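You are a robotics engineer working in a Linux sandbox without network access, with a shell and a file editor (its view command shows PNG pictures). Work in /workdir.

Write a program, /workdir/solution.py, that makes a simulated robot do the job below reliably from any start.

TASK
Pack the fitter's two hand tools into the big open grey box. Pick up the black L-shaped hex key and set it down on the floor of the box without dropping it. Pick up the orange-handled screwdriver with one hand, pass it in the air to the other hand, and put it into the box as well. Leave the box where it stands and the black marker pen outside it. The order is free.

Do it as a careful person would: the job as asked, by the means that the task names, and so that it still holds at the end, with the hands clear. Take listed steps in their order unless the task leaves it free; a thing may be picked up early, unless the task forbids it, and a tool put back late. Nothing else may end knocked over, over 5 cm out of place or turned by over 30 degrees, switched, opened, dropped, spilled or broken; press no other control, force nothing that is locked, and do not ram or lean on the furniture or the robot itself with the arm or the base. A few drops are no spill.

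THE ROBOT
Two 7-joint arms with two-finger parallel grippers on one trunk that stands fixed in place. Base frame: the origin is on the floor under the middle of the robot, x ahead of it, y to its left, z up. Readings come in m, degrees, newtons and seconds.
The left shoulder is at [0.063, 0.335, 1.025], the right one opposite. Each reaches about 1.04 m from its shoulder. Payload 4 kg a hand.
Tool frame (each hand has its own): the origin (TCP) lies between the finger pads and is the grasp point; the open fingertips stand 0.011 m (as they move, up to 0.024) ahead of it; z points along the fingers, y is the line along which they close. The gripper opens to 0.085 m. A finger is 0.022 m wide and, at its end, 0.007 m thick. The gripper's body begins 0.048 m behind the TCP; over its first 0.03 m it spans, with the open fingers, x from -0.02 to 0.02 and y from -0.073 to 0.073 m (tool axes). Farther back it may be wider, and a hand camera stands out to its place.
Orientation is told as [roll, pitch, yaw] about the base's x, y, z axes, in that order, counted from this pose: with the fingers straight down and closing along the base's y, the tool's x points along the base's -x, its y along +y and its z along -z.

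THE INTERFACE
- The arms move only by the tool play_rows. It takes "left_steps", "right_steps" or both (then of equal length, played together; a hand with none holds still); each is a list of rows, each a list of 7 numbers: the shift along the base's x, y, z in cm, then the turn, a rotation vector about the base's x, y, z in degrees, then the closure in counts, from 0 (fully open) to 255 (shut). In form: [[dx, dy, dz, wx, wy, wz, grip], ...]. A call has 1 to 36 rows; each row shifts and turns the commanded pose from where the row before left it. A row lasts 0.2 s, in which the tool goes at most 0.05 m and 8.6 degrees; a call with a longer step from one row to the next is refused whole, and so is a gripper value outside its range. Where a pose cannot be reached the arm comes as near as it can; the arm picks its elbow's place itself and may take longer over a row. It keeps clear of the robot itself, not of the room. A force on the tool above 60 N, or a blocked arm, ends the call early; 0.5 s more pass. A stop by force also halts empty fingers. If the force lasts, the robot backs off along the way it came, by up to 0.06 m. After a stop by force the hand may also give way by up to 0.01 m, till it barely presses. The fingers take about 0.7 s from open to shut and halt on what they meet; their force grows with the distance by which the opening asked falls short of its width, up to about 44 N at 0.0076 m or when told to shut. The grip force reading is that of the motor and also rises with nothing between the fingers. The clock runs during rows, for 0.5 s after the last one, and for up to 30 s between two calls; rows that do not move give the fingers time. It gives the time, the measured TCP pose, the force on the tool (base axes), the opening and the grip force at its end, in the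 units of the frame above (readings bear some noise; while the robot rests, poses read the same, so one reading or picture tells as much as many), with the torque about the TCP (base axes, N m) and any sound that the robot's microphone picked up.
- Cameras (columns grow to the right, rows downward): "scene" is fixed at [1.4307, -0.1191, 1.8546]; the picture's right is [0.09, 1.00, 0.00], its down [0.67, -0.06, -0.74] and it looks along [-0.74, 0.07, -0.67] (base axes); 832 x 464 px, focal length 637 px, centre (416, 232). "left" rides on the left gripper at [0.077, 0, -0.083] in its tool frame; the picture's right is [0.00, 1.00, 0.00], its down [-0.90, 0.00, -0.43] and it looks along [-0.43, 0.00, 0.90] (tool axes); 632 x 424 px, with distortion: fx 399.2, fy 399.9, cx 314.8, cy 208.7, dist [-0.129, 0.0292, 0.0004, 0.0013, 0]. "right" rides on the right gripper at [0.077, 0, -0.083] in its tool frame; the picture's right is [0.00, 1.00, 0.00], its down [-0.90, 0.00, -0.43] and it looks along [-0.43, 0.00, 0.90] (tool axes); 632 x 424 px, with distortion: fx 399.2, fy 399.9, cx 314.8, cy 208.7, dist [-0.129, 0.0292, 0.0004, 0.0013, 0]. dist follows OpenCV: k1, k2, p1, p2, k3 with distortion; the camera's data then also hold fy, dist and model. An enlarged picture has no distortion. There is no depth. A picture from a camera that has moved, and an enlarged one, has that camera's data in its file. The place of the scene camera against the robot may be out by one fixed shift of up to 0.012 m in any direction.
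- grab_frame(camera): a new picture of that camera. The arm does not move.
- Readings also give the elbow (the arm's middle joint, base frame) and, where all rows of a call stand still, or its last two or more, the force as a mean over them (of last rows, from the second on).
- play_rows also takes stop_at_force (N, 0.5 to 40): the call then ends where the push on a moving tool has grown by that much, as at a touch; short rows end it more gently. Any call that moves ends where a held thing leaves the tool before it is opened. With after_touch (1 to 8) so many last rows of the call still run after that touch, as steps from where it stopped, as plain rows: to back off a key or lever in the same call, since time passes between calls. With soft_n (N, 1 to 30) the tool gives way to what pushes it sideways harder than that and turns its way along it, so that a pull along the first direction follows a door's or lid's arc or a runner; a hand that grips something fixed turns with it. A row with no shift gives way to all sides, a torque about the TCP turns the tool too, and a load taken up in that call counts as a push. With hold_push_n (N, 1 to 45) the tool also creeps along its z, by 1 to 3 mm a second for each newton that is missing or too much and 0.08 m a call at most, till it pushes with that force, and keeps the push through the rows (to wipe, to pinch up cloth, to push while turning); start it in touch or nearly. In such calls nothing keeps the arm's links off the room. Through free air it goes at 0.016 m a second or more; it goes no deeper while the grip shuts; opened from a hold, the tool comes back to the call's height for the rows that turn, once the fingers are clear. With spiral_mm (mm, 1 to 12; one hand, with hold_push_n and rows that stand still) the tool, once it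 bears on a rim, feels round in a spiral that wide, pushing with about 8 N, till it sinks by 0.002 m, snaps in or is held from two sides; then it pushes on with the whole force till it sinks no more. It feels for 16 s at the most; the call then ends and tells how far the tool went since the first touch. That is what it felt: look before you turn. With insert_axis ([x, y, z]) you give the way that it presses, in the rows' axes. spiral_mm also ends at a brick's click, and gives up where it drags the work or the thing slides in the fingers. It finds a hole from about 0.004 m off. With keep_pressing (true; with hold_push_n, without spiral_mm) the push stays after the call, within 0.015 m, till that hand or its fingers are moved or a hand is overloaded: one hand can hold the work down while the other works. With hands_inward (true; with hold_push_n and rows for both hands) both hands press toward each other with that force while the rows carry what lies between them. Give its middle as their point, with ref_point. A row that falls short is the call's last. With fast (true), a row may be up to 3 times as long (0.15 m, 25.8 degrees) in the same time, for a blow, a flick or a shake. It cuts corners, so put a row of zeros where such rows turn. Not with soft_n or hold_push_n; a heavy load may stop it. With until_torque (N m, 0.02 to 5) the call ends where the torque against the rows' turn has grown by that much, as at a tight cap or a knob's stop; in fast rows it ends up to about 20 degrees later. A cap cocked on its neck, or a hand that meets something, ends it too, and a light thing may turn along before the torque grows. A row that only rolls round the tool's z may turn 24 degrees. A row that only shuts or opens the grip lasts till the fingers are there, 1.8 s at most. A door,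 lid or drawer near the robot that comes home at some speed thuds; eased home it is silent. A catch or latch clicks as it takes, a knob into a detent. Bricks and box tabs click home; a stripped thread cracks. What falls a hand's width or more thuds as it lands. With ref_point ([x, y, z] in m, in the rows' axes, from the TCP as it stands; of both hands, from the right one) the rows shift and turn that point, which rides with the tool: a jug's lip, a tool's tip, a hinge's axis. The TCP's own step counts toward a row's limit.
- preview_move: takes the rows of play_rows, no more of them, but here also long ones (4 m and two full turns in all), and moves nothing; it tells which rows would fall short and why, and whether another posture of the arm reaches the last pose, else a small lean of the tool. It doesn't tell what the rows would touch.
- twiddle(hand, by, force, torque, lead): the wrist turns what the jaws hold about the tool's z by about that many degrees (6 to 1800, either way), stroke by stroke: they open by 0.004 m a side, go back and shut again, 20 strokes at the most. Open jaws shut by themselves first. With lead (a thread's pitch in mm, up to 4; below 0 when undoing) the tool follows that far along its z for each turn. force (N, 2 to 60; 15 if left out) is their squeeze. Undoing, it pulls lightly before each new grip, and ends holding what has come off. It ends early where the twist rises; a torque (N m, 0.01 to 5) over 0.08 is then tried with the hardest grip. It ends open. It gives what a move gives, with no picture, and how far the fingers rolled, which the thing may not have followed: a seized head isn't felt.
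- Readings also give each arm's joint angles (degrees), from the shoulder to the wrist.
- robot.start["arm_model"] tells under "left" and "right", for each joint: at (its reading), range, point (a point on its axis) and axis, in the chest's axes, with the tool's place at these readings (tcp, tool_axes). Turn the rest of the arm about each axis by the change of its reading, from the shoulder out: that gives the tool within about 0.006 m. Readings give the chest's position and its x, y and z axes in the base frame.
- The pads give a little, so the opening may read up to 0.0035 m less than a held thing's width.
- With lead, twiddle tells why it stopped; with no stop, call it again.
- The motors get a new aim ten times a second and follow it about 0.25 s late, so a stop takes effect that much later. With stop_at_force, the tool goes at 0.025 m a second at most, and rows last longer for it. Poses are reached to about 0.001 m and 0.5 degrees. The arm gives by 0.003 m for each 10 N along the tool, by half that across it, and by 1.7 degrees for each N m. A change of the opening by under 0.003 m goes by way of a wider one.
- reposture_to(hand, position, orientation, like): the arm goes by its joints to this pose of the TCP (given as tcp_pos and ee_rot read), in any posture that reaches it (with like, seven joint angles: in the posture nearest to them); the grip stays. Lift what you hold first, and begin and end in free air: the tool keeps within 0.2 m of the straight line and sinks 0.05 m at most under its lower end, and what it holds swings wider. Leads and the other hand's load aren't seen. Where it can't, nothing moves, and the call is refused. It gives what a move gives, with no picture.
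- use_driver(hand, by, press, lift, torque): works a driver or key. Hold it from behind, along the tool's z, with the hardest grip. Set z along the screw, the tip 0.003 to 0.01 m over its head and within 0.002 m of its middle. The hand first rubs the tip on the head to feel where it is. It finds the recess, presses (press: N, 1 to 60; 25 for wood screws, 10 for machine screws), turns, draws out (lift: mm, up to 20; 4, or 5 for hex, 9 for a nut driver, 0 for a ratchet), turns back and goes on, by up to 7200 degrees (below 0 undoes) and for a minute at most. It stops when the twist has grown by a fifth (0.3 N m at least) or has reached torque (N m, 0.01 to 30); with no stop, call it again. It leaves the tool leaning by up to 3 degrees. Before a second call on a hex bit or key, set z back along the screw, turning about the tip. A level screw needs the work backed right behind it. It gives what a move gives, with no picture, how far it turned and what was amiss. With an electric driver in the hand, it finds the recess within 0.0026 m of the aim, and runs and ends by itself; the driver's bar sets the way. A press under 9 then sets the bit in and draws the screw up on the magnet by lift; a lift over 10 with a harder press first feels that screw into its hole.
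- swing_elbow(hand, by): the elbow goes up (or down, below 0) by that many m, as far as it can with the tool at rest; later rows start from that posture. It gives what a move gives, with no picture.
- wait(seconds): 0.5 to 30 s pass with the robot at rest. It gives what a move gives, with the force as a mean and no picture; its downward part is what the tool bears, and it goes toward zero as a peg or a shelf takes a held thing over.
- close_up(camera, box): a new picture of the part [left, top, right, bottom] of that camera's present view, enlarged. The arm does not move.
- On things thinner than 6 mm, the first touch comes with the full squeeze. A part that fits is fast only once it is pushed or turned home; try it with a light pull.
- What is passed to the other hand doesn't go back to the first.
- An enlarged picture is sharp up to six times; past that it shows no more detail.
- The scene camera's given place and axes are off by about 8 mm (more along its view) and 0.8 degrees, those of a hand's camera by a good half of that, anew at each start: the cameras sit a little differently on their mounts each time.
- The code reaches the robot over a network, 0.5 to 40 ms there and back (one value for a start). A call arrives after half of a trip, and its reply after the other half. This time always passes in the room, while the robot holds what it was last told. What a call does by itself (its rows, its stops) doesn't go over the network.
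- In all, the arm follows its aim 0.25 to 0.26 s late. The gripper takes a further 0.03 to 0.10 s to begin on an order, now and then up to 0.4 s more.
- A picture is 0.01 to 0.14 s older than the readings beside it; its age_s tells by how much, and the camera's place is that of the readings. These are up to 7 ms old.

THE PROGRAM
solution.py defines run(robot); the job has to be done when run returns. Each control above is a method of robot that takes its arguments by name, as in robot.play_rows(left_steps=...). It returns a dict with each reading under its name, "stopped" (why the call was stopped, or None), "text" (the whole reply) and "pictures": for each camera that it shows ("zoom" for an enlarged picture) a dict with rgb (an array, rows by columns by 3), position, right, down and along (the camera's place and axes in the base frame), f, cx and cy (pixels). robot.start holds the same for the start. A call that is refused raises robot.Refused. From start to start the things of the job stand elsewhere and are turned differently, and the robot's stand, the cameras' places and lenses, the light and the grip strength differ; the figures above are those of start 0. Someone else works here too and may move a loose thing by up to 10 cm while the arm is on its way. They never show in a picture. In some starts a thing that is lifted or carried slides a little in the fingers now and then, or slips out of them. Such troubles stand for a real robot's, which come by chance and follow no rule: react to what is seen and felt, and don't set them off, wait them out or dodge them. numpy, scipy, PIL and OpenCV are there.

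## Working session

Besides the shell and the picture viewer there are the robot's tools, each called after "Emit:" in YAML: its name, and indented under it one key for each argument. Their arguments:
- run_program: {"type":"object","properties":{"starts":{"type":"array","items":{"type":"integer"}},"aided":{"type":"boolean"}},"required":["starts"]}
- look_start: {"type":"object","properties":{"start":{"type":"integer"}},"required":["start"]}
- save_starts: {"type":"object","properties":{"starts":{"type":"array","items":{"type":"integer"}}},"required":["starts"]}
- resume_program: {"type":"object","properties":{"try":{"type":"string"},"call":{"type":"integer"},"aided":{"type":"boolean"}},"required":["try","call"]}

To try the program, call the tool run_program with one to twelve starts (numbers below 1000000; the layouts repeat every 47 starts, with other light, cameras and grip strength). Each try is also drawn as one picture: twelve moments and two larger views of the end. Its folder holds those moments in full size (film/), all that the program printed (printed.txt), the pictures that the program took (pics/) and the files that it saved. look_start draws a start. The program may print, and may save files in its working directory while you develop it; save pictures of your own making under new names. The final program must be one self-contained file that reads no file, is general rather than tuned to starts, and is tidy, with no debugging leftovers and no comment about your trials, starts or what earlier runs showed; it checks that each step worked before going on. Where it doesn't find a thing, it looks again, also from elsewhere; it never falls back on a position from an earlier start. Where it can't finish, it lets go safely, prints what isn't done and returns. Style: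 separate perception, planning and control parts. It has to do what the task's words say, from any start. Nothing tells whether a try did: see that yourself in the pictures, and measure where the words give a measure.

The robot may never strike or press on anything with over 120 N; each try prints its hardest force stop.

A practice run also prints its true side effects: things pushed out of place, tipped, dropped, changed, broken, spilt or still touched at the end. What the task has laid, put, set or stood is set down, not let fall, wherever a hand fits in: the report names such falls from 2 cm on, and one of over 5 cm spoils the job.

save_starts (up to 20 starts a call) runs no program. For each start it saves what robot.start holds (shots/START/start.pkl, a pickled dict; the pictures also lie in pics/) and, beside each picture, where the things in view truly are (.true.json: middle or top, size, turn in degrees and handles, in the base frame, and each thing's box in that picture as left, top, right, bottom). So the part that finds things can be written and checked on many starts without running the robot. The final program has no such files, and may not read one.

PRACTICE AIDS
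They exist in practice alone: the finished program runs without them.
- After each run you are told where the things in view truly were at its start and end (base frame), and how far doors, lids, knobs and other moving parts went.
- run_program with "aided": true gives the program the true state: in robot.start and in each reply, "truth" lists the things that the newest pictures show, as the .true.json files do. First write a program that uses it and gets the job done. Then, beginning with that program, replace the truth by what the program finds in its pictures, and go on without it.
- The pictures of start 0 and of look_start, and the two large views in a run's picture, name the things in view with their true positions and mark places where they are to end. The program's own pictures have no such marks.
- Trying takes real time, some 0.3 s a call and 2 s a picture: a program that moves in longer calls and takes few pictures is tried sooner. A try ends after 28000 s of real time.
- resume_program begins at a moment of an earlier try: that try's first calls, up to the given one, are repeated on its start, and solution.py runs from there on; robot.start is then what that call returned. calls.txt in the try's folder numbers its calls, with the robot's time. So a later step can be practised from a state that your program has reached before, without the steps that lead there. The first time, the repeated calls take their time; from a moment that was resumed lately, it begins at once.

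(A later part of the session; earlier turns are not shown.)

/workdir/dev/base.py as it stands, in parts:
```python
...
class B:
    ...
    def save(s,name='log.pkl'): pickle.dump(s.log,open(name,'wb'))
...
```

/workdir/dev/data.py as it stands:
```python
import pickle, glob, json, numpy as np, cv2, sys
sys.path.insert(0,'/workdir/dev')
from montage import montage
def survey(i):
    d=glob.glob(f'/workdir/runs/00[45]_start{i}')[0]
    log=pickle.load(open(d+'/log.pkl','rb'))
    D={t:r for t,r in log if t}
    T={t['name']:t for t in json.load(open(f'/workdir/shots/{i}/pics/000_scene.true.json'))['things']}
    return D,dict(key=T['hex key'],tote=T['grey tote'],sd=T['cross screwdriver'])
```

```bash
cd /workdir; cut -c1-230 runs/008_start14/dbg.txt | head -150
```

```text
 > locate_box 
   #1 grab_frame {'camera': 'scene'}
   > find_box 
   < find_box S([0.9623 0.2884 0.8   ] yaw 87.9 z1 sc 0.68) 3.1s err mm [23.3 38.4  0. ] true yaw 89.0 tilt 0
   #2 t9.1 play l n29 f p[0.8192 0.2924 1.2279] gap 0.0854 F[-0.8, 0.0, -0.2] q[ 15  34  28  47 -21  56   7] 
   #3 grab_frame {'camera': 'left'}
   > calibrate 
   < calibrate [-0.0006 -0.0016 -0.0045 -0.0011  0.0004 -0.0056] 0.8s 
   > find_box 
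   < find_box S([0.9372 0.2535 0.8   ] yaw 88.8 z1 sc 1.00) 1.2s err mm [-1.8  3.5  0. ] true yaw 89.0 tilt 0
 > survey 
   #4 t14.8 play l n15 f p[0.4848 0.1006 1.1134] gap 0.0854 F[0.1, -0.9, -1.0] q[ 64   8  30  92  12  60 -38] 
   #5 grab_frame {'camera': 'left'}
   > rest left
     #6 t18.7 play l n16 f p[0.4198 0.5004 1.1193] gap 0.0854 F[-0.3, -0.2, -0.7] q[ 9 14 46 81 -9 90 36] 
   #7 t25.2 play r n29 f p[ 0.4461 -0.1006  1.1118] gap 0.085 F[0.7, 0.0, 0.7] q[ 49   4   8  95  18  62 -47] 
   #8 grab_frame {'camera': 'right'}
   #9 t28.4 play r n12 f p[ 0.4449 -0.3992  1.1117] gap 0.085 F[-0.4, 0.0, 0.1] q[ 29 -10  38 107   2  56   9] 
   #10 grab_frame {'camera': 'right'}
   #11 t31.4 play r n11 f p[ 0.6868 -0.3994  1.1108] gap 0.085 F[0.1, -0.3, -0.5] q[ 11  27  33  67 -23  65  21] 
   #12 grab_frame {'camera': 'right'}
   #13 t34.4 play r n12 f p[ 0.6863 -0.12    1.1145] gap 0.085 F[0.5, -0.1, 0.2] q[ 41  34  37  57 -15  69 -11] 
   #14 grab_frame {'camera': 'right'}
   #15 t36.9 play r n9 f p[ 0.5472 -0.2504  1.1121] gap 0.085 F[0.4, -0.9, -0.2] q[44  7 37 93 -2 56 -7] 
   #16 grab_frame {'camera': 'right'}
   > calibrate 
   < calibrate [ 0.0007 -0.0005  0.0006  0.0014  0.0008 -0.0011] 1.1s 
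   > find_key 
   > find_key 
   < find_key S([ 0.4308 -0.0359  0.8025] yaw -23.5 z-1 sc 0.72) 1.5s err mm [ 0.6 -0.9  0.5] true yaw 156.0 tilt 0
   > find_key 
   < find_key S([ 0.4305 -0.0368  0.8025] yaw -23.6 z-1 sc 0.76) 1.3s err mm [ 0.3 -1.9  0.5] true yaw 156.0 tilt 0
   > find_key 
   > find_key 
   > find_key 
   > find_driver 
   > find_driver 
   < find_driver S([ 0.5704 -0.3613  0.8155] yaw -132.7 z1 sc 0.79) 2.2s err mm [-1.6  1.7  0.5] true yaw -131.0 tilt 0
   > find_driver 
   < find_driver S([ 0.5714 -0.3633  0.8155] yaw -131.9 z1 sc 0.84) 2.1s err mm [-0.6 -0.3  0.5] true yaw -131.0 tilt 0
   > find_driver 
   < find_driver S([ 0.5734 -0.3648  0.8155] yaw -129.7 z1 sc 0.84) 1.5s err mm [ 1.4 -1.8  0.5] true yaw -131.0 tilt 0
   > find_driver 
   > find_driver 
   < find_driver S([ 0.5713 -0.3629  0.8155] yaw -131.7 z1 sc 0.83) 1.4s err mm [-0.7  0.1  0.5] true yaw -131.0 tilt 0
 > pick hex key
   > choose_pick hex key
   < choose_pick A(left c4.06 [ 0.4615 -0.0503  0.8268] lean 24 q[ 51  23   0 109  23  29 -47]) (0.036, 0, 0) 6.3s 
   > rest right
     #17 t59.6 play r n12 f p[ 0.4179 -0.5013  1.1198] gap 0.085 F[0.0, 0.2, -0.6] q[ 11  13  49  82 -10  90  37] 
   #18 t64.5 play l n21 f p[ 0.4248 -0.0347  0.9193] gap 0.0854 F[0.1, 0.0, 0.6] q[ 73  25  29 109  -4  27 -21] 
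   #19 grab_frame {'camera': 'left'}
   > find_key 
   < find_key S([ 0.4149 -0.0371  0.8025] yaw 90.0 z-1 sc 0.70) 0.6s err mm [-34.6  74.6   0.5] true yaw 156.0 tilt 0
 PRINT Setback: the hex key has been moved.
 > pick hex key
   > choose_pick hex key
   < choose_pick A(left c4.04 [0.4149 0.001  0.8268] lean 24 q[ 24  22   0 110 -34  42  90]) (0.036, 0, 0) 10.6s 
   > rest right
   #20 t79.1 play l n13 f p[0.4158 0.0427 0.9173] gap 0.0854 F[-0.4, -0.2, -0.2] q[ 12  24 -16 110 -24  39  82] 
   #21 grab_frame {'camera': 'left'}
   > find_key 
   < find_key S([ 0.4312 -0.0326  0.8025] yaw -23.8 z-1 sc 0.85) 0.5s err mm [0.9 2.1 0.5] true yaw 156.0 tilt 0
 PRINT Setback: the hex key has been moved.
 > pick hex key
   > choose_pick hex key
   < choose_pick A(left c4.06 [ 0.4622 -0.0463  0.8268] lean 24 q[ 51  23   0 109  23  28 -46]) (0.036, 0, 0) 7.8s 
   > rest right
   #22 t90.8 play l n13 f p[ 0.4243 -0.0301  0.918 ] gap 0.0854 F[-0.8, -1.1, -0.3] q[ 71  24  27 110  -2  26 -22] 
   #23 grab_frame {'camera': 'left'}
   > find_key 
   < find_key S([ 0.43   -0.0325  0.8025] yaw -23.9 z-1 sc 0.69) 0.6s err mm [-0.4  2.2  0.5] true yaw 156.0 tilt 0
   #24 t92.8 play l n1 f p[ 0.4248 -0.03    0.9185] gap 0.0207 F[-0.1, 0.2, 0.5] q[ 71  24  27 110  -2  27 -22] 
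   #25 t93.9 play l n3 f p[ 0.4229 -0.0308  0.9182] gap 0.0207 F[-1.0, 0.2, 1.0] q[ 71  24  27 110  -3  26 -22] 
   #26 t98.1 play l n7 f5 p[ 0.4586 -0.0442  0.8332] gap 0.0207 F[-0.4, -0.4, -0.4] q[ 62  36  20 109  -7  15 -19] 
   #27 t100.8 play l n12 f3 p[ 0.46   -0.0461  0.8267] gap 0.0207 F[-0.3, -0.1, 0.8] q[ 62  37  19 108  -7  14 -18] stopped in row 11 (left hand): TOUCH; 
   #28 t101.9 play l n3 f p[ 0.461  -0.0457  0.8275] gap 0.0207 F[-0.4, -0.6, 0.7] q[ 62  37  19 108  -7  14 -18] 
   #29 t103.1 play l n1 f p[ 0.4616 -0.046   0.8312] gap 0.0001 F[0.0, 0.9, 5.1] q[ 62  36  19 108  -7  14 -18] 
   #30 t104.6 play l n1 f p[ 0.4614 -0.0458  0.8314] gap 0.0201 F[-0.7, -0.9, 0.4] q[ 62  36  19 108  -7  15 -18] 
   #31 t106.6 play l n7 f p[ 0.4232 -0.0293  0.914 ] gap 0.0201 F[-0.9, -0.2, -0.6] q[ 72  24  27 111  -2  25 -23] 
 PRINT Setback: the left hand missed the hex key.
 > pick hex key
   > choose_pick hex key
   < choose_pick A(left c4.06 [ 0.461  -0.0462  0.8268] lean 24 q[ 51  23   0 109  23  28 -46]) (0.036, 0, 0) 7.4s 
   > rest right
   #32 t115.0 play l n1 f p[ 0.4232 -0.0296  0.9139] gap 0.0849 F[-0.2, 1.0, 0.5] q[ 72  24  28 111  -2  25 -23] 
   #33 t116.7 play l n4 f p[ 0.4238 -0.0299  0.9188] gap 0.0849 F[-0.2, -0.3, -0.1] q[ 70  24  26 110  -3  26 -22] 
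   #34 grab_frame {'camera': 'left'}
   > find_key 
   < find_key S([ 0.4145 -0.0459  0.8025] yaw 90.0 z-1 sc 0.67) 0.4s err mm [-32.   72.8   0.5] true yaw 156.0 tilt 0
 PRINT Setback: the hex key has been moved.
 > pick hex key
   > choose_pick hex key
   < choose_pick A(left c4.03 [ 0.4145 -0.0077  0.8268] lean 24 q[ 26  23   0 110 -33  42  89]) (0.036, 0, 0) 9.0s 
   > rest right
   #35 t129.5 play l n13 f p[0.414  0.0321 0.9176] gap 0.0849 F[-0.6, -0.1, -0.8] q[ 10  24 -21 110 -21  37  77] 
   #36 grab_frame {'camera': 'left'}
   > find_key 
   < find_key S([ 0.4286 -0.0401  0.8025] yaw -24.0 z-1 sc 0.85) 0.5s err mm [1.1 1.6 0.5] true yaw 156.0 tilt 0
 PRINT Setback: the hex key has been moved.
 > pick hex key
   > choose_pick hex key
   < choose_pick A(left c4.06 [ 0.4595 -0.0538  0.8268] lean 24 q[ 52  23   0 108  23  29 -46]) (0.036, 0, 0) 7.9s 
   > rest right
   #37 t141.4 play l n13 f p[ 0.422  -0.0372  0.9188] gap 0.0849 F[-0.2, -0.7, 0.0] q[ 70  24  26 109  -2  27 -24] 
   #38 grab_frame {'camera': 'left'}
   > find_key 
   < find_key S([ 0.428  -0.0395  0.8025] yaw -24.1 z-1 sc 0.70) 0.5s err mm [0.5 2.1 0.5] true yaw 156.0 tilt 0
   #39 t143.4 play l n1 f p[ 0.4224 -0.0367  0.9185] gap 0.02 F[-0.5, -0.2, -1.0] q[ 70  24  26 109  -2  27 -24] 
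   #40 t144.5 play l n3 f p[ 0.4224 -0.0367  0.9185] gap 0.02 F[-0.1, -0.2, -1.2] q[ 70  24  26 109  -2  27 -24] 
   #41 t148.7 play l n7 f5 p[ 0.456  -0.0518  0.832 ] gap 0.02 F[0.0, -0.4, -0.6] q[ 63  36  20 108  -5  15 -21] 
   #42 t151.1 play l n11 f3 p[ 0.4583 -0.0534  0.8266] gap 0.02 F[-0.8, 0.8, 0.6] q[ 62  37  19 108  -5  14 -20] stopped in row 9 (left hand): TOUCH; t
   #43 t152.3 play l n3 f p[ 0.4581 -0.0526  0.8278] gap 0.02 F[-0.9, 0.0, -0.7] q[ 62  37  18 108  -5  15 -20] 
   #44 t153.2 play l n1 f p[ 0.4581 -0.0526  0.8278] gap 0.0001 F[0.3, 0.8, 0.5] q[ 62  37  18 108  -5  15 -20] 
   #45 t154.3 play l n1 f p[ 0.4581 -0.0526  0.8278] gap 0.0199 F[-0.5, 0.1, 0.7] q[ 62  37  18 108  -5  15 -20] 
   #46 t156.3 play l n7 f p[ 0.4221 -0.0367  0.9201] gap 0.0199 F[-0.9, 0.1, -0.7] q[ 70  24  25 109  -1  27 -24] 
 PRINT Setback: the left hand missed the hex key.
 > pick hex key
   > choose_pick hex key
   < choose_pick A(left c4.06 [ 0.4589 -0.0533  0.8268] lean 24 q[ 52  23   0 109  23  29 -46]) (0.036, 0, 0) 5.7s 
   > rest right
   #47 t163.2 play l n1 f p[ 0.422  -0.037   0.9197] gap 0.085 F[-0.4, 0.2, -0.7] q[ 71  24  26 109   0  27 -25] 
   #48 t164.9 play l n4 f p[ 0.4222 -0.037   0.9164] gap 0.085 F[0.6, 0.3, 0.0] q[ 70  25  25 109  -1  27 -24] 
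   #49 grab_frame {'camera': 'left'}
   > find_key 
   < find_key S([ 0.4982 -0.0707  0.8025] yaw -24.1 z-1 sc 0.80) 0.5s err mm [-1.3  1.9  0.5] true yaw 155.0 tilt 0
 PRINT Setback: the hex key has been moved.
 > pick hex key
   > choose_pick hex key
   < choose_pick A(left c4.06 [ 0.5291 -0.0845  0.8268] lean 24 q[ 47  31   0  95  17  33 -36]) (0.036, 0, 0) 7.2s 
   > rest right
   #50 t174.7 play l n6 f p[ 0.4917 -0.0682  0.9172] gap 0.085 F[0.1, -0.3, -0.9] q[ 61  32  21  96  -4  32 -19] 
   #51 grab_frame {'camera': 'left'}
   > find_key 
   < find_key S([ 0.4998 -0.0698  0.8025] yaw -24.7 z-1 sc 1.00) 0.5s err mm [-0.1  2.4  0.5] true yaw 155.0 tilt 0
   #52 t176.6 play l n1 f p[ 0.4913 -0.0683  0.9177] gap 0.02 F[0.5, -0.5, -0.5] q[ 61  32  21  96  -4  32 -19] 
   #53 t177.7 play l n3 f p[ 0.494  -0.0674  0.9188] gap 0.02 F[0.1, -1.0, 0.3] q[ 61  32  20  96  -4  32 -18] 
   #54 t181.9 play l n7 f5 p[ 0.5262 -0.0816  0.8342] gap 0.02 F[-0.2, 0.2, 0.2] q[ 55  42  16  94  -6  23 -15] 
   #55 t185.0 play l n13 f3 p[ 0.5311 -0.0836  0.8265] gap 0.02 F[-0.8, 0.1, -0.3] q[ 55  43  15  93  -6  22 -15] stopped in row 12 (left hand): TOUCH; 
   #56 t186.1 play l n3 f p[ 0.5305 -0.0842  0.8267] gap 0.02 F[-0.3, -0.7, -0.1] q[ 55  43  16  92  -6  23 -15] 
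   #57 t187.2 play l n1 f p[ 0.5308 -0.0842  0.8268] gap 0.0061 F[-0.3, 0.9, 0.4] q[ 55  43  16  92  -6  23 -15] 
   #58 t188.6 play l n4 f p[ 0.5297 -0.0836  0.8341] gap 0.0061 F[-1.3, -0.5, -0.4] q[ 55  43  16  92  -6  24 -15] 
   #59 t190.7 play l n8 f p[ 0.5304 -0.0834  0.9052] gap 0.0061 F[1.2, -0.1, -0.1] q[ 56  36  17  88  -5  34 -16] 
 > pick screwdriver
   > choose_pick screwdriver
   < choose_pick A(right c3.64 [ 0.5836 -0.3525  0.822 ] lean 0 q[  -3   35    0   81    0   64 -127]) (-0.016, 0, 0) 1.0s 
   > rest left
     #60 t197.0 play l n23 f p[0.4201 0.4983 1.1203] gap 0.0061 F[-0.3, -0.1, 0.7] q[-4 11 28 81 -6 89 31] 
   #61 t202.0 play r n22 f p[ 0.5835 -0.3535  0.9215] gap 0.085 F[0.1, 0.4, -0.9] q[ 32  49  68  83 -45  78 -92] 
   #62 t204.3 swin r n0 f p[ 0.5837 -0.3534  0.9221] gap 0.085 F[0.0, -0.5, 0.3] q[  11   36   23   82  -14   65 -116] 
```

```bash
cd /workdir; cut -c1-200 runs/008_start14/dbg.txt | tail -n +151 | grep -v "> find\|> rest\|> choose" | head -90; ls runs/008_start14/pics | head -40
```

```text
   #63 grab_frame {'camera': 'right'}
 PRINT Setback: the screwdriver isn't where it was.
 > search screwdriver
   #64 t210.5 play r n22 f p[ 0.5627 -0.3347  1.1131] gap 0.085 F[0.3, -0.7, -0.3] q[-4  8 -3 91  0 56  1] 
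   #65 grab_frame {'camera': 'right'}
   < find_driver S([ 0.5723 -0.3631  0.8155] yaw -131.2 z1 sc 0.85) 0.9s err mm [ 0.3 -0.1  0.5] true yaw -131.0 tilt 0
 > pick screwdriver
   < choose_pick A(right c3.64 [ 0.5829 -0.351   0.822 ] lean 0 q[  -2   35    0   81    0   64 -129]) (-0.016, 0, 0) 1.2s 
   #66 t218.3 play r n22 f p[ 0.5823 -0.3528  0.9203] gap 0.085 F[-0.1, -0.1, -0.4] q[  11   36   23   82  -15   65 -116] 
   #67 grab_frame {'camera': 'right'}
 PRINT Setback: the screwdriver isn't where it was.
 > search screwdriver
   #68 t224.3 play r n22 f p[ 0.5632 -0.3361  1.1108] gap 0.085 F[-0.1, 0.2, -0.5] q[-4  8 -3 91  0 55  1] 
   #69 grab_frame {'camera': 'right'}
   < find_driver S([ 0.5721 -0.3634  0.8155] yaw -131.2 z1 sc 0.85) 0.7s err mm [ 0.1 -0.4  0.5] true yaw -131.0 tilt 0
 > pick screwdriver
   < choose_pick A(right c3.64 [ 0.5827 -0.3514  0.822 ] lean 0 q[  -3   35    0   81    0   64 -129]) (-0.016, 0, 0) 0.7s 
   #70 t231.1 play r n22 f p[ 0.5827 -0.3521  0.9232] gap 0.085 F[0.8, -0.8, 0.1] q[  10   35   21   82  -13   65 -118] 
   #71 grab_frame {'camera': 'right'}
 PRINT Setback: the screwdriver isn't where it was.
 > search screwdriver
   #72 t237.1 play r n22 f p[ 0.5627 -0.3353  1.112 ] gap 0.085 F[-0.6, -0.5, -0.4] q[-5  8 -5 91  1 55  1] 
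   #73 grab_frame {'camera': 'right'}
   < find_driver S([ 0.5725 -0.3633  0.8155] yaw -130.9 z1 sc 0.85) 0.9s err mm [ 0.5 -0.3  0.5] true yaw -131.0 tilt 0
 > pick screwdriver
   < choose_pick A(right c3.64 [ 0.583  -0.3512  0.822 ] lean 0 q[  -2   35    0   81    0   64 -128]) (-0.016, 0, 0) 1.1s 
   #74 t244.9 play r n22 f p[ 0.5818 -0.3516  0.9215] gap 0.085 F[-0.5, 0.1, -0.7] q[   9   36   20   82  -13   65 -118] 
   #75 grab_frame {'camera': 'right'}
 PRINT Setback: the screwdriver isn't where it was.
 > search screwdriver
   #76 t250.8 play r n22 f p[ 0.5618 -0.3368  1.1116] gap 0.085 F[-0.3, 0.1, -0.5] q[-6  8 -6 91  0 55  0] 
   #77 grab_frame {'camera': 'right'}
   < find_driver S([ 0.5721 -0.3633  0.8155] yaw -131.1 z1 sc 0.86) 0.8s err mm [ 0.1 -0.3  0.5] true yaw -131.0 tilt 0
 > inspect 
     #78 t254.7 play r n10 f p[ 0.4207 -0.5     1.1197] gap 0.085 F[-0.1, 0.4, 0.7] q[-23  11   3  80  -1  88  26] 
   #79 t256.3 play l n1 f p[0.4201 0.4982 1.1202] gap 0.0852 F[0.3, 0.4, 0.0] q[-4 11 28 81 -6 88 31]  heard: thud
   #80 t260.7 play l n18 f p[0.8225 0.2608 1.1219] gap 0.0852 F[-0.2, -0.1, -0.2] q[ 15  38  20  52 -14  52   1] 
   #81 grab_frame {'camera': 'left'}
   #82 t265.3 play l n18 f p[0.4183 0.5032 1.121 ] gap 0.0852 F[-0.8, -0.6, 0.6] q[-4 12 28 81 -5 89 32] 
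000_left.json
000_left.png
000_right.json
000_right.png
000_scene.json
000_scene.png
001_scene.json
001_scene.png
004_left.json
004_left.png
007_left.json
007_left.png
011_right.json
011_right.png
013_right.json
013_right.png
016_right.json
016_right.png
018_right.json
018_right.png
021_right.json
021_right.png
025_left.json
025_left.png
028_left.json
028_left.png
031_left.json
031_left.png
045_left.json
045_left.png
048_left.json
048_left.png
051_left.json
051_left.png
064_left.json
064_left.png
067_left.json
067_left.png
081_right.json
081_right.png
```

```bash
cd /workdir; cat src/20_view.py src/22_find.py src/24_map.py; cat dev/lib.py
```

```text
# =====================================================================================
# Perception
# =====================================================================================

class View:
    """One picture with its camera; `mount` corrects the camera's given place and axes."""

    def __init__(self, picture, camera, mount=np.zeros(6), tool=None, gap=FULL_GAP):
        self.picture, self.camera, self.tool, self.gap = picture, camera, tool, gap
        self.rgb = np.asarray(picture["rgb"], np.float32)
        self.grey = self.rgb.mean(axis=2)
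        axes = Rotation.from_matrix(np.transpose([picture[k] for k in ("right", "down", "along")]))
        self.given = Pose(np.asarray(picture["position"], float), axes.as_matrix())
        self.focal = np.array([picture["f"], picture.get("fy") or picture["f"]])
        self.centre = np.array([picture["cx"], picture["cy"]])
        self.dist = np.zeros(5) if picture.get("dist") is None else np.asarray(picture["dist"], float)
        self.set_mount(mount)

    def set_mount(self, mount):
        self.pose = self.given.nudged(mount)
        self.open = np.ones(self.grey.shape, np.uint8)
        if self.tool is not None:
            self.hide(self.tool, hand_blocks(self.gap)[:-4])

    def hide(self, tool, blocks):
        """Marks what these blocks of a hand cover as not to be used."""
        for block in blocks:
            self.open[self.covered(tool.out(block_corners(block)))] = 0

    def covered(self, points, border=9):
        """The pixels in the hull of these points, or within a few of it."""
        mask = np.zeros(self.grey.shape, np.uint8)
        ahead = points[self.pose.into(points)[:, 2] > 0.005]
        if len(ahead):
            hull = cv2.convexHull(np.round(self.project(ahead)).astype(np.int32))
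            cv2.fillConvexPoly(mask, hull, 1)
            cv2.polylines(mask, [hull], True, 1, border)
        return mask > 0

    def project(self, points, pose=None):
        local = (pose or self.pose).into(points)
        x, y = np.moveaxis(local[..., :2] / np.maximum(local[..., 2:], 1e-4), -1, 0)
        k1, k2, p1, p2, k3 = self.dist
        x, y = np.clip(x, -4, 4), np.clip(y, -4, 4)
        r2 = np.minimum(x * x + y * y, 1.6)
        radial = 1 + r2 * (k1 + r2 * (k2 + r2 * k3))
        bent = np.stack([x * radial + 2 * p1 * x * y + p2 * (r2 + 2 * x * x),
                         y * radial + 2 * p2 * x * y + p1 * (r2 + 2 * y * y)], -1)
        return np.where(local[..., 2:] > 1e-4, bent * self.focal + self.centre, -1e4)

    def rays(self, pixels):
        flat = ((np.asarray(pixels, float) - self.centre) / self.focal).reshape(-1, 1, 2)
        straight = cv2.undistortPoints(flat, np.eye(3), self.dist)[:, 0]
        return unit(np.c_[straight, np.ones(len(straight))]) @ self.pose.R.T

    def on_plane(self, pixels, point, normal=UP):
        rays = self.rays(pixels)
        return self.pose.p + rays * ((point - self.pose.p) @ normal / (rays @ normal))[:, None]

    @staticmethod
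    def read(image, pixels, outside=None):
        """The image at these pixels; beyond its border the nearest value, or `outside`."""
        shape = pixels.shape[:-1]
        grid = pixels.astype(np.float32).reshape(-1, shape[-1], 2)
        border = cv2.BORDER_REPLICATE if outside is None else cv2.BORDER_CONSTANT
        values = cv2.remap(image, grid, None, cv2.INTER_LINEAR, borderMode=border, borderValue=outside or 0)
        return values.reshape(shape + image.shape[2:])

    def sees(self, pixels):
        return self.read(self.open * np.uint8(255), pixels, 0) == 255


class Grid:
    """A level raster over the bench; rows run along x and columns along y."""

    def __init__(self, low, high, step):
        self.low, self.step = np.asarray(low, float)[:2], step
        self.shape = tuple(np.ceil((np.asarray(high)[:2] - self.low) / step).astype(int) + 1)

    def points(self, z):
        xy = np.moveaxis(np.indices(self.shape), 0, -1) * self.step + self.low
        return np.dstack([xy, np.full(self.shape, z)])

    def place(self, cell):
        return self.low + np.asarray(cell) * self.step

    def cell(self, xy):
        return (np.asarray(xy)[..., :2] - self.low) / self.step


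def disc(size):
    return cv2.getStructuringElement(cv2.MORPH_ELLIPSE, (size, size))


def find_edges(view, image, pixels, normals, signs, reach):
    """Searches along each normal for the strongest step in brightness.

    A sign of 1 asks for a step up, -1 for a step down and 0 for either.
    Returns the pixels of the steps and their strengths, which are zero where none is seen.
    """
    steps = np.arange(-reach, reach + 0.01, 0.25)
    lines = pixels[:, None] + steps[:, None] * normals[:, None]
    slope = ndimage.gaussian_filter1d(view.read(image, lines), 3.0, axis=1, order=1, mode="nearest") * 4
    slope = np.where(signs[:, None] == 0, np.abs(slope), slope * signs[:, None])
    best = np.argmax(slope * (1 - 0.5 * (steps / reach) ** 2), axis=1)
    rows = np.arange(len(pixels))
    for _ in range(4):
        around = np.clip(best[:, None] + [-1, 0, 1], 0, len(steps) - 1)
        best = around[rows, np.argmax(slope[rows[:, None], around], axis=1)]
    found = lines[rows, best]
    inside = np.all((found > 2) & (found < np.array(image.shape[::-1]) - 3), axis=1)
    return found, slope[rows, best] * (inside & (best > 0) & (best < len(steps) - 1))


def outline_normals(view, points, tangents, outward, pose=None):
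    """The pixels of points on an outline and the unit normals there, pointing outward."""
    pixels = view.project(points, pose)
    along = unit(view.project(points + 1e-4 * tangents, pose) - pixels + 1e-9)
    normals = np.c_[along[:, 1], -along[:, 0]]
    side = np.sum(normals * (view.project(points + 1e-4 * outward, pose) - pixels), axis=1)
    return pixels, normals * np.where(side < 0, -1, 1)[:, None]


def pad_outline(gap):
    """The edges of the two pads that the hand's camera sees against the background."""
    corner = np.array([0, gap / 2, tip_reach(gap)])
    edges = [((0.007, -0.00049, 0), (-0.006, -0.00042, 0), (0, -1, 0), 12),
             ((-0.011, 0.00009, -0.005), (-0.011, 0.00009, -0.028), (0, -1, 0), 16),
             ((0.010, 0.0015, -0.0008), (0.010, 0.0055, -0.0008), (0, 0, 1), 10),
             ((0.011, 0.0066, -0.004), (0.011, 0.0066, -0.007), (0, 1, 0), 4)]
    rows = [np.array([corner + point, unit(np.subtract(b, a)), outward]) * (1, side, 1)
            for a, b, outward, count in edges for point in np.linspace(a, b, count) for side in (-1, 1)]
    return np.swapaxes(rows, 0, 1)


def calibrate_mount(views):
    """Finds how a hand's camera really sits, from where its open fingers appear in its pictures.

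    The brightest value of each pixel over the views leaves the dark fingers on a light ground.
    Returns the correction of the camera's pose, or None if the fingers' edges aren't clear.
    """
    view = views[0]
    image = np.max([v.grey for v in views], axis=0)
    points, tangents, outward = pad_outline(view.gap)
    points, tangents, outward = view.tool.out(points), tangents @ view.tool.R.T, outward @ view.tool.R.T
    spread = np.array([0.003, 0.003, 0.006, 0.005, 0.005, 0.005])

    pixels, normals = outline_normals(view, points, tangents, outward, view.given)
    trials = np.arange(-0.012, 0.0121, 0.0008)
    shifts = np.array(list(product(trials, trials, np.arange(-0.02, 0.0201, 0.002))))
    moved = view.project(points - (shifts @ view.given.R.T)[:, None], view.given)
    outer, inner = (view.read(image, moved + 3 * side * normals) for side in (1, -1))
    mount = np.r_[shifts[np.argmax(np.mean((outer - inner) / (outer + inner + 10), axis=1))], 0, 0, 0]
    for reach in (7, 4, 3):
        pixels, normals = outline_normals(view, points, tangents, outward, view.given.nudged(mount))
        found, strength = find_edges(view, image, pixels, normals, np.ones(len(pixels)), reach)
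        clear = strength > 4

        def misfit(scaled):
            off = view.project(points, view.given.nudged(scaled * spread)) - found
            return np.r_[np.sum(off * normals, axis=1) * clear, scaled]

        fit = optimize.least_squares(misfit, mount / spread, loss="soft_l1")
        mount = fit.x * spread
    agree = clear & (np.abs(fit.fun[:-6]) < 1.0)
    return mount if agree.mean() > 0.6 else None


WORK_LOW, WORK_HIGH = (0.25, -0.8), (1.3, 0.65)  # the part of the bench that the arms can reach


@dataclass
class Sighting:
    pose: Pose
    score: float


def best_of(sightings, least=0.0):
    return max((s for s in sightings if s and s.score > least), key=lambda s: s.score, default=None)


def search_grid(near, step, radius):
    if near is None:
        return Grid(WORK_LOW, WORK_HIGH, step)
    return Grid(near[:2] - radius, near[:2] + radius, step)


def ground_under(box, point):
    return BOX_FLOOR_Z if box_distance(box, point, BOX_RIM_OUT) < -0.01 else BENCH_Z


def onto_ground(view, box, pose, shape):
    """A tool's pose, moved along the line of sight to the height at which it would lie there."""
    sight = pose.out(shape.middle) - view.pose.p
    return pose.shifted(sight / sight[2] * (ground_under(box, pose.out(shape.middle)) + shape.height - pose.p[2]))


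def seen_through_opening(view, box, points):
    sight = points - view.pose.p
    return box_distance(box, view.pose.p + sight / sight[..., 2:] * min(BOX_RIM_Z - view.pose.p[2], 0), BOX_RIM_IN) < 0


def best_placements(grid, anchors, stations, count):
    """Tries a flat pattern at each anchor cell and at all turns; returns the best distinct ones.

    `stations` lists (map, points): the pattern scores the maps' values at its points.
    """
    cells = np.argwhere(anchors)
    if not len(cells):
        return []
    cells = cells[::1 + len(cells) // 12000]
    yaws = np.radians(np.arange(0, 360, 3))
    scores = np.zeros((len(yaws), len(cells)), np.float32)
    border = 60
    for values, points in stations:
        padded = np.pad(values.astype(np.float32), border)
        flat, stride = padded.ravel(), np.array([padded.shape[1], 1])
        base = (cells + border) @ stride
        for row, yaw in zip(scores, yaws):
            for offset in np.round(points @ turn(yaw * UP)[:2, :2].T / grid.step).astype(int) @ stride:
                row += flat[base + offset]
    top, turns, found = scores.max(axis=0), scores.argmax(axis=0), []
    while len(found) < count and top.max() > 0:
        best = np.argmax(top)
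        found.append((*grid.place(cells[best]), yaws[turns[best]]))
        top[np.linalg.norm(cells - cells[best], axis=1) * grid.step < 0.015] = 0
    return found


# ---------------------------------------------------------------- the hex key

def key_stations():
    """Points on the key's middle line, each followed by four points of the ground around it."""
    aside = (0, 0.0065, -0.0065, 0.012, -0.012)
    rows = [[(x, d) for d in aside] for x in np.linspace(0.018, KEY_LONG - 0.005, 10)]
    rows += [[(d, y) for d in aside] for y in np.linspace(0.016, KEY_SHORT - 0.004, 4)]
    rows += [[(0.0022 + d, 0.0022 + d) for d in (0, 0.007, -0.005, 0.011, -0.009)],
             [(KEY_LONG + d, 0) for d in (-0.002, 0.003, 0.004, 0.006, 0.010)],
             [(0, KEY_SHORT + d) for d in (-0.002, 0.003, 0.004, 0.006, 0.010)]]
    return np.pad(np.array(rows), ((0, 0), (0, 0), (0, 1)))


KEY_STATIONS = key_stations()
KEY_CROSS = np.array([[0, 1, 0]] * 10 + [[1, 0, 0]] * 4 + [[0.7, 0.7, 0], [0, 1, 0], [1, 0, 0]]) * 0.0015


def fit_key(view, pose):
    """Slides and turns the key on the ground till its middle line is darkest, and scores it.

    A station counts if it is dark and the ground beside it is as light as elsewhere round the key.
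    """
    def posed(v):
        return pose.nudged([v[0], v[1], 0, 0, 0, v[2] / 0.05])

    line = KEY_STATIONS[:, 0]
    points = np.stack([line, line + KEY_CROSS, line - KEY_CROSS, KEY_STATIONS[:, 1], KEY_STATIONS[:, 2]], 1)

    def misfit(v):
        pixels = view.project(posed(v).out(points))
        grey = view.read(view.grey, pixels) + 8
        contrast = 1 - grey[:, :3].mean(axis=1) / grey[:, 3:].min(axis=1)
        return -np.sum(np.maximum(contrast, 0) * view.sees(pixels).all(axis=1))

    options = dict(initial_simplex=np.r_[np.zeros((1, 3)), 0.002 * np.eye(3)], xatol=1e-4, fatol=1e-2)
    pose = posed(optimize.minimize(misfit, np.zeros(3), method="Nelder-Mead", options=options).x)
    pixels = view.project(pose.out(KEY_STATIONS))
    grey = view.read(view.grey, pixels) + 8
    dark = np.clip((0.9 - grey[:, 0] / grey[:, 1:3].min(axis=1)) / 0.22, 0, 1)
    plain = np.clip((0.45 - np.abs(np.log(grey / np.percentile(grey[:, 1:], 65)))) / 0.15, 0, 1)
    sides = np.minimum(plain[:, 1:3], plain[:, 3:])
    marks = dark * (0.75 * sides.max(axis=1) + 0.25 * sides.min(axis=1)) * view.sees(pixels[:, :3]).all(axis=1)
    marks[-2:] *= np.clip((grey[-2:, 1:4].min(axis=1) / grey[-2:, 0] - 1.1) / 0.2, 0, 1)
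    return Sighting(pose, 0.5 * marks[:10].mean() + 0.35 * marks[10:14].mean() + 0.15 * marks[14:].mean())


def find_key(view, box, near=None):
    """Looks for a thin dark L that lies on the bare bench or on the floor of the box."""
    grid = search_grid(near, 0.002, 0.2)
    points = grid.points(BENCH_Z + KEY_RADIUS)
    pixels = view.project(points)
    grey, seen = view.read(view.grey, pixels) + 8, view.sees(pixels)
    ground = cv2.dilate(view.read(bare_bench(view, box).astype(np.uint8), pixels, 0), disc(13)) > 0
    ground |= (box_distance(box, points, BOX_FLOOR) < 0) & seen_through_opening(view, box, points)
    thin = np.minimum(1 - grey / cv2.morphologyEx(grey, cv2.MORPH_CLOSE, disc(7)), 0.4) * (seen & ground)
    busy = np.minimum(1 - grey / cv2.dilate(grey, np.ones((15, 15))), 0.4)
    fits = []
    for side in (1, -1):
        stations = KEY_STATIONS[..., :2] * (1, side)
        pattern = [(thin, stations[:, 0]), (-0.2 * busy, stations[:, 3:].reshape(-1, 2))]
        for x, y, yaw in best_placements(grid, thin > 0.08, pattern, 4):
            start = Pose(np.array([x, y, BENCH_Z + KEY_RADIUS]), turn(yaw * UP) * (1, side, side))
            fits.append(fit_key(view, onto_ground(view, box, start, KEY)))
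    return best_of(fits, 0.6)


# ---------------------------------------------------------------- the screwdriver


def orange_map(view):
    """From 0 to 1, how nearly each pixel has the handle's orange."""
    rgb = cv2.GaussianBlur(view.rgb, (0, 0), 0.6)
    plain = rgb[(np.ptp(rgb, axis=2) < 0.25 * view.grey) & (view.grey > 70) & (rgb.max(axis=2) < 250)]
    if len(plain) > 1000:
        cast = np.median(plain / plain.mean(axis=1, keepdims=True), axis=0)
        rgb = rgb / cast
    red, green, blue = np.moveaxis(rgb, 2, 0)
    warm = (red - blue) / (red + 12)
    hue = (green - blue) / np.maximum(red - blue, 1)
    return (np.clip((warm - 0.2) / 0.2, 0, 1) * np.clip((hue - 0.08) / 0.1, 0, 1)
            * np.clip((0.64 - hue) / 0.1, 0, 1)).astype(np.float32)


def driver_rings(pose):
    angles = np.linspace(0, 2 * np.pi, 20, endpoint=False)
    x, radius = DRIVER_PROFILE.T[..., None]
    return pose.out(np.stack([x + 0 * angles, radius * np.cos(angles), radius * np.sin(angles)], -1))


def draw_orange(view, pose, corner, shape):
    """The orange of the handle as the camera would see it, in a window of the picture."""
    fine = 3
    rings = driver_rings(pose)[:-1]
    pixels = np.round(((view.project(rings) - corner + 0.5) * fine - 0.5) * 16).astype(np.int32)
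    middles = (DRIVER_PROFILE[:-2, 0] + DRIVER_PROFILE[1:-1, 0]) / 2
    canvas = np.zeros((shape[0] * fine, shape[1] * fine), np.uint8)
    for part in np.argsort(-np.abs(middles - pose.into(view.pose.p)[0])):
        shade = 0 if DRIVER_DARK[0] < middles[part] < DRIVER_DARK[1] else 255
        cv2.fillConvexPoly(canvas, cv2.convexHull(pixels[part:part + 2].reshape(-1, 2)), shade, cv2.LINE_8, 4)
    return cv2.resize(canvas, shape[::-1], interpolation=cv2.INTER_AREA) / np.float32(255)


def fit_driver(views, pose, moves, spread=0.03):
    """Moves the screwdriver till its orange parts match the views.

    Each row of `moves` is a unit of one way in which it may move: a shift and a rotation vector,
    about the handle's middle and in the base's axes. The score is the overlap that is reached.
    """
    middle = pose.out([-0.05, 0, 0])

    def posed(v):
        shift, rotvec = np.split(v @ moves, 2)
        return Pose(middle + shift + turn(rotvec) @ (pose.p - middle), turn(rotvec) @ pose.R)

    windows = []
    for view in views:
        outline = view.project(driver_rings(pose)[:-1]).reshape(-1, 2)
        scale = view.focal[0] / np.linalg.norm(middle - view.pose.p)
        low = np.maximum(outline.min(axis=0) - 0.025 * scale, 0).astype(int)
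        high = np.minimum(outline.max(axis=0) + 0.025 * scale, view.grey.shape[::-1]).astype(int)
        if np.all(high - low > 8):
            part = np.s_[low[1]:high[1], low[0]:high[0]]
            windows.append((view, low, orange_map(view)[part] * view.open[part], view.open[part], scale))
    if not windows:
        return Sighting(pose, 0.0)

    def drawn(v):
        return [draw_orange(view, posed(v), low, seen.shape) * open_ for view, low, seen, open_, _ in windows]

    def misfit(v, blur):
        parts = [v / spread]
        for image, (_, _, seen, _, scale) in zip(drawn(v), windows):
            coarse = cv2.resize(image - seen, None, fx=700 / max(scale, 700), fy=700 / max(scale, 700),
                                interpolation=cv2.INTER_AREA)
            parts.append(cv2.GaussianBlur(coarse, (0, 0), blur * min(scale, 700)).ravel())
        return np.concatenate(parts)

    v = np.zeros(len(moves))
    for blur in (0.006, 0.006, 0.006, 0.003, 0.003, 0.0012, 0.0012, 0.0012):
        slopes = [(misfit(v + step, blur) - misfit(v - step, blur)) / blur for step in np.eye(len(v)) * blur / 2]
        v -= np.clip(np.linalg.lstsq(np.transpose(slopes), misfit(v, blur), rcond=None)[0], -2 * blur, 2 * blur)
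    both = either = 0
    for image, (_, _, seen, _, scale) in zip(drawn(v), windows):
        close = cv2.dilate(image, np.ones((int(0.012 * scale) | 1,) * 2)) > 0.5
        both += np.minimum(image, seen).sum() / scale ** 2
        either += np.maximum(image, seen * close).sum() / scale ** 2
    return Sighting(posed(v), both / max(either, 5e-4))


def plane_moves(normal, first):
    """Two shifts in a plane and the turn about its normal."""
    none = np.zeros(3)
    return np.array([np.r_[first, none], np.r_[np.cross(normal, first), none], np.r_[none, normal / 0.04]])


def find_driver(view, box, near=None):
    """Looks for a handle with two orange ends and a black grip, on the bench or in the box."""
    z = BENCH_Z + DRIVER_RADIUS
    grid = search_grid(near, 0.003, 0.25)
    pixels = view.project(grid.points(z))
    seen = view.sees(pixels)
    orange, grey = view.read(orange_map(view), pixels) * seen, view.read(view.grey, pixels)
    if not np.any(orange > 0.5):
        return None
    dark = np.clip(2.5 - 2.5 * grey / np.percentile(grey[seen], 80), 0, 1) * (1 - orange) * seen
    neck = np.array(list(product((-0.008, 0, 0.008), (-0.007, 0.007))))
    cap = np.array([(-0.083, -0.010), (-0.083, 0.010), (-0.085, -0.004), (-0.085, 0.004), (-0.079, 0.012), (-0.079, -0.012)])
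    grip = np.array(list(product((-0.02, -0.042, -0.066), (-0.007, 0.007))))
    pattern = [(orange, np.r_[neck, cap]), (dark - orange, grip)]
    fits = []
    for x, y, yaw in best_placements(grid, orange > 0.5, pattern, 4):
        start = Pose.flat(x, y, z, yaw).nudged([0.012, 0, 0, 0, 0, 0])
        fit = fit_driver([view], onto_ground(view, box, start, DRIVER), plane_moves(UP, heading(yaw)))
        marks = [view.read(values, grid.cell(fit.pose.out(np.c_[points + (-0.012, 0), np.zeros(6)]))[:, ::-1], 0).mean()
                 for values, points in ((orange, neck), (orange, cap), (dark, grip))]
        fit.score *= min(1, 2 * min(marks))
        fits.append(fit)
    return best_of(fits, 0.55)


# ---------------------------------------------------------------- the box


def rim_outline():
    """Points, tangents, outward directions and brightness steps of the rim's straight edges."""
    rows = []
    for (half, sign), axis, side in product(((BOX_RIM_OUT - 0.001, 0), (BOX_RIM_IN, 1)), (0, 1), (1, -1)):
        outward, tangent = side * np.eye(3)[axis], np.eye(3)[1 - axis]
        length = BOX_RIM_OUT[1 - axis] - 0.03
        for s in np.arange(-length, length + 0.001, 0.01):
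            rows.append(np.r_[outward * half[axis] + s * tangent + BOX_HEIGHT * UP, tangent, outward, sign])
    rows = np.array(rows)
    return rows[:, :3], rows[:, 3:6], rows[:, 6:9], rows[:, 9]


def rim_places(view, near, count=4):
    """The likeliest poses of the box: where straight edges at the rim's height form its outline."""
    grid = search_grid(near, 0.005, 0.4)
    fine = Grid(grid.low, grid.place(np.array(grid.shape) - 0.5), grid.step / 2)
    pixels = view.project(fine.points(BOX_RIM_Z))
    grey = cv2.GaussianBlur(np.log(view.read(view.grey, pixels) + 15), (0, 0), 0.8)
    slope = np.array(np.gradient(grey)) * cv2.erode(view.sees(pixels).astype(np.uint8), np.ones((5, 5)))
    points, _, outward, signs = rim_outline()
    border, found = 54, []
    total = np.zeros((90,) + grid.shape, np.float32)
    for scores, yaw in zip(total, np.radians(np.arange(0, 180, 2))):
        R = turn(yaw * UP)
        cells = np.round(points @ R.T / grid.step).astype(int)[:, :2] + border
        for axis in (0, 1):
            across, along = np.tensordot(R[:2, [axis, 1 - axis]].T, slope, 1)
            edge = np.clip((np.abs(across) - 2.5 * np.abs(along)) / 0.015, 0, 1).astype(np.float32)
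            up, down = (np.pad(cv2.dilate(edge * (side * across > 0), np.ones((2, 2)))[::2, ::2], border)
                        for side in (1, -1))
            either = 0.5 * (up + down)
            for (i, j), side, sign in list(zip(cells, outward[:, axis], signs))[::2]:
                if side:
                    scores += (either if sign == 0 else up if side > 0 else down)[i:i + grid.shape[0], j:j + grid.shape[1]]
    for _ in range(count):
        k, i, j = np.unravel_index(np.argmax(total), total.shape)
        found.append(Pose.flat(*grid.place((i, j)), BENCH_Z, np.radians(2 * k)))
        total[np.arange(k - 4, k + 5) % 90, max(i - 3, 0):i + 4, max(j - 3, 0):j + 4] = 0
    return found


def fit_box(view, pose):
    """Fits the box to the rim's edges. The score tells how much of the rim, seen or not, agrees."""
    points, tangents, outward, signs = rim_outline()
    v = np.array([*pose.p[:2], pose.yaw])
    scale = view.focal[0] / np.linalg.norm(pose.p + BOX_HEIGHT * UP - view.pose.p)
    for reach in (0.010, 0.006, 0.004):
        pose = Pose.flat(v[0], v[1], BENCH_Z, v[2])
        pixels, normals = outline_normals(view, pose.out(points), tangents @ pose.R.T, outward @ pose.R.T)
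        found, strength = find_edges(view, np.log(view.grey + 15), pixels, normals, signs, max(2, round(reach * scale)))
        seen = view.sees(pixels)
        clear = seen & (strength > 0.008)

        def misfit(v):
            at = view.project(Pose.flat(v[0], v[1], BENCH_Z, v[2]).out(points))
            return np.sum((at - found) * normals, axis=1) * clear / scale

        fit = optimize.least_squares(misfit, v, loss="cauchy", f_scale=0.0015, x_scale=(1, 1, 5))
        v = fit.x
    agree = clear & (np.abs(fit.fun) < 0.0025)
    fixed = min(agree[outward[:, axis] != 0].sum() for axis in (0, 1)) >= 20
    return Sighting(Pose.flat(v[0], v[1], BENCH_Z, v[2]), fixed * agree.sum() / max(seen.sum(), 0.6 * len(seen)))


def find_box(view, near=None):
    return best_of((fit_box(view, pose) for pose in rim_places(view, near)), 0.4)

# ---------------------------------------------------------------- the bench and what stands on it

def bare_bench(view, box, tools=()):
    """The pixels that show the bench: the largest light, even patch and its soft shadows.

    The given tools, each as its spheres, count as part of the bench.
    """
    logs = cv2.GaussianBlur(np.log(view.rgb + 15), (0, 0), 1.2)
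    level = logs.mean(axis=2)
    slope = np.hypot(*np.gradient(level))
    usable = (view.open > 0) & ~view.covered(box.out(BOX_CORNERS))
    even = cv2.morphologyEx((usable & (slope < 0.012)).astype(np.uint8), cv2.MORPH_OPEN, disc(9))
    count, labels = cv2.connectedComponents(even, connectivity=4)
    if count < 2:
        return np.zeros_like(usable)
    patch = labels == 1 + np.argmax(np.bincount(labels.ravel(), view.grey.ravel() ** 2)[1:])
    off = logs - np.median(logs[patch], axis=0)
    tint = np.linalg.norm(off - off.mean(axis=2, keepdims=True), axis=2)
    shadow = usable & (slope < 0.04) & (tint < 0.09) & (off.mean(axis=2) > -0.75)
    lying = np.zeros(level.shape, np.uint8)
    for spheres in tools:
        sizes = (spheres[:, 3] + 0.005) * view.focal[0] / np.linalg.norm(spheres[:, :3] - view.pose.p, axis=1)
        for pixel, size in zip(view.project(spheres[:, :3]), sizes):
            cv2.circle(lying, np.round(pixel).astype(int), int(size), 1, -1)
    level[lying > 0] = np.median(level[patch])
    patch = (patch & shadow) | (lying > 0)
    for _ in range(18):
        patch |= shadow & (level < cv2.dilate(np.where(patch, level, 0), disc(3)) + 0.003)
    patch = cv2.morphologyEx(patch.astype(np.uint8), cv2.MORPH_CLOSE, disc(5))
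    return cv2.dilate(patch, disc(5)) > 0 if patch.mean() > 0.1 else np.zeros_like(usable)


class BenchMap:
    """The space just above the bench. A point is free once the bench was seen through it."""

    def __init__(self):
        self.grid = Grid((0.33, -0.72), (1.0, 0.45), 0.004)
        self.heights = BENCH_Z + np.arange(0, CLUTTER_HEIGHT + 0.001, self.grid.step)
        self.free = np.zeros(self.heights.shape + self.grid.shape, bool)
        self.room = np.zeros(self.free.shape)
        self.front = self.grid.low[0]

    def add(self, views, box, tools):
        """Takes in views of the bench with the tools that lie there, each as its spheres."""
        for view in views:
            bench = bare_bench(view, box, tools).astype(np.float32)
            for layer, z in zip(self.free, self.heights):
                layer |= view.read(bench, view.project(self.grid.points(z)), 0) > 0.5
        ground = self.grid.points(BENCH_Z)
        self.front = ground[np.argmax(self.free[0].sum(axis=1) * self.grid.step > 0.15), 0, 0]
        empty = (box_distance(box, ground, BOX_RIM_OUT) < 0.02) | (ground[..., 0] < self.front + 0.012)
        standing = cv2.morphologyEx((~self.free[0] & ~empty).astype(np.uint8), cv2.MORPH_OPEN, disc(5))
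        overhung = ndimage.distance_transform_edt(standing == 0) * self.grid.step < OVERHANG
        self.room = (ndimage.distance_transform_edt(self.free | empty | ~overhung) - 0.5) * self.grid.step

    def distance(self, points):
        """How far the nearest thing on the bench may be, leaving out the box and the tools."""
        layer = (points[..., 2] - BENCH_Z) / self.grid.step
        level = ndimage.map_coordinates(self.room, [layer, *np.moveaxis(self.grid.cell(points), -1, 0)],
                                        order=1, mode="nearest")
        above = points[..., 2] - self.heights[-1]
        return np.where(above > 0, np.hypot(np.maximum(level, 0), above), level)
import glob
exec(open('/workdir/dev/data.py').read())
for f in sorted(glob.glob('/workdir/src/*.py')): exec(compile(open(f).read(),f,'exec'))
np.set_printoptions(precision=3,suppress=True,linewidth=170)
def rpose(r,h): return Pose(np.array(r[h+'_tcp_pos']),Rotation.from_euler('xyz',r[h+'_ee_rot'],degrees=True).as_matrix()@TOOL_DOWN)
def mkview(r,cam,mount=np.zeros(6)):
    if cam=='scene': return View(r['pictures'][cam],cam)
    return View(r['pictures'][cam],cam,mount,rpose(r,cam),r[cam+'_finger_gap'])
import os
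def cal_views(i):
    D,T=survey(i); f=f'/workdir/dev/mount{i}.pkl'
    ks={'right':('start','a','b','c','d'),'left':('start','tote')}
    if not os.path.exists(f): pickle.dump({h:calibrate_mount([mkview(D[k],h) for k in ks[h]]) for h in ks},open(f,'wb'))
    M=pickle.load(open(f,'rb'))
    V={h[0]+k:mkview(D[k],h,M[h]) for h in ks for k in ks[h]}
    V['scene0']=mkview(D['start'],'scene'); V['scene']=mkview(D['scene'],'scene')
    P={k:Pose.flat(*T[k]['centre'][:2],0.8,np.radians(T[k]['yaw'])) for k in T}
    return V,P
def truth_poses(P):
    k=P['key'].nudged([0.0447,-0.0155,0.0025,0,0,0]); key=Pose(k.p,k.R*(-1,1,-1))
    return dict(key=key,sd=P['sd'].shifted([0,0,DRIVER_RADIUS]),tote=P['tote'])
def perr(s,t,sym=2*np.pi,at=(0,0,0)):
    if s is None: return 'none'
    d=(s.pose.out(at)-t.out(at))*1000; a=(s.pose.yaw-t.yaw+sym/2)%sym-sym/2
    if np.linalg.norm(d)>30 or abs(a)>.2: return 'WRONG(%.2f)'%s.score
    return '%.1f,%.1f,%.1f(%.2f)'%(d[0],d[1],np.degrees(a),s.score)
```

```bash
cd /workdir; cat dev/montage.py; python - <<'P'
from PIL import Image
d='runs/008_start14/pics/'
fs=['025_left.png','028_left.png','067_left.png','081_right.png']
im=Image.new('RGB',(1264,848))
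for i,f in enumerate(fs): im.paste(Image.open(d+f),((i%2)*632,(i//2)*424))
im.save('dev/a.png')
P
```

```text
import sys, cv2, numpy as np
def montage(files,out,cols,scale=1.0,labels=None):
    ims=[cv2.imread(f) if isinstance(f,str) else f for f in files]
    ims=[cv2.resize(i,None,fx=scale,fy=scale,interpolation=cv2.INTER_AREA if scale<1 else cv2.INTER_CUBIC) for i in ims]
    h=max(i.shape[0] for i in ims); w=max(i.shape[1] for i in ims)
    rows=(len(ims)+cols-1)//cols
    M=np.zeros((rows*h,cols*w,3),np.uint8)
    for k,i in enumerate(ims):
        i=i.copy()
        if labels: cv2.putText(i,str(labels[k]),(5,20),0,0.7,(0,255,255),2)
        M[k//cols*h:k//cols*h+i.shape[0],k%cols*w:k%cols*w+i.shape[1]]=i
    cv2.imwrite(out,M)
```

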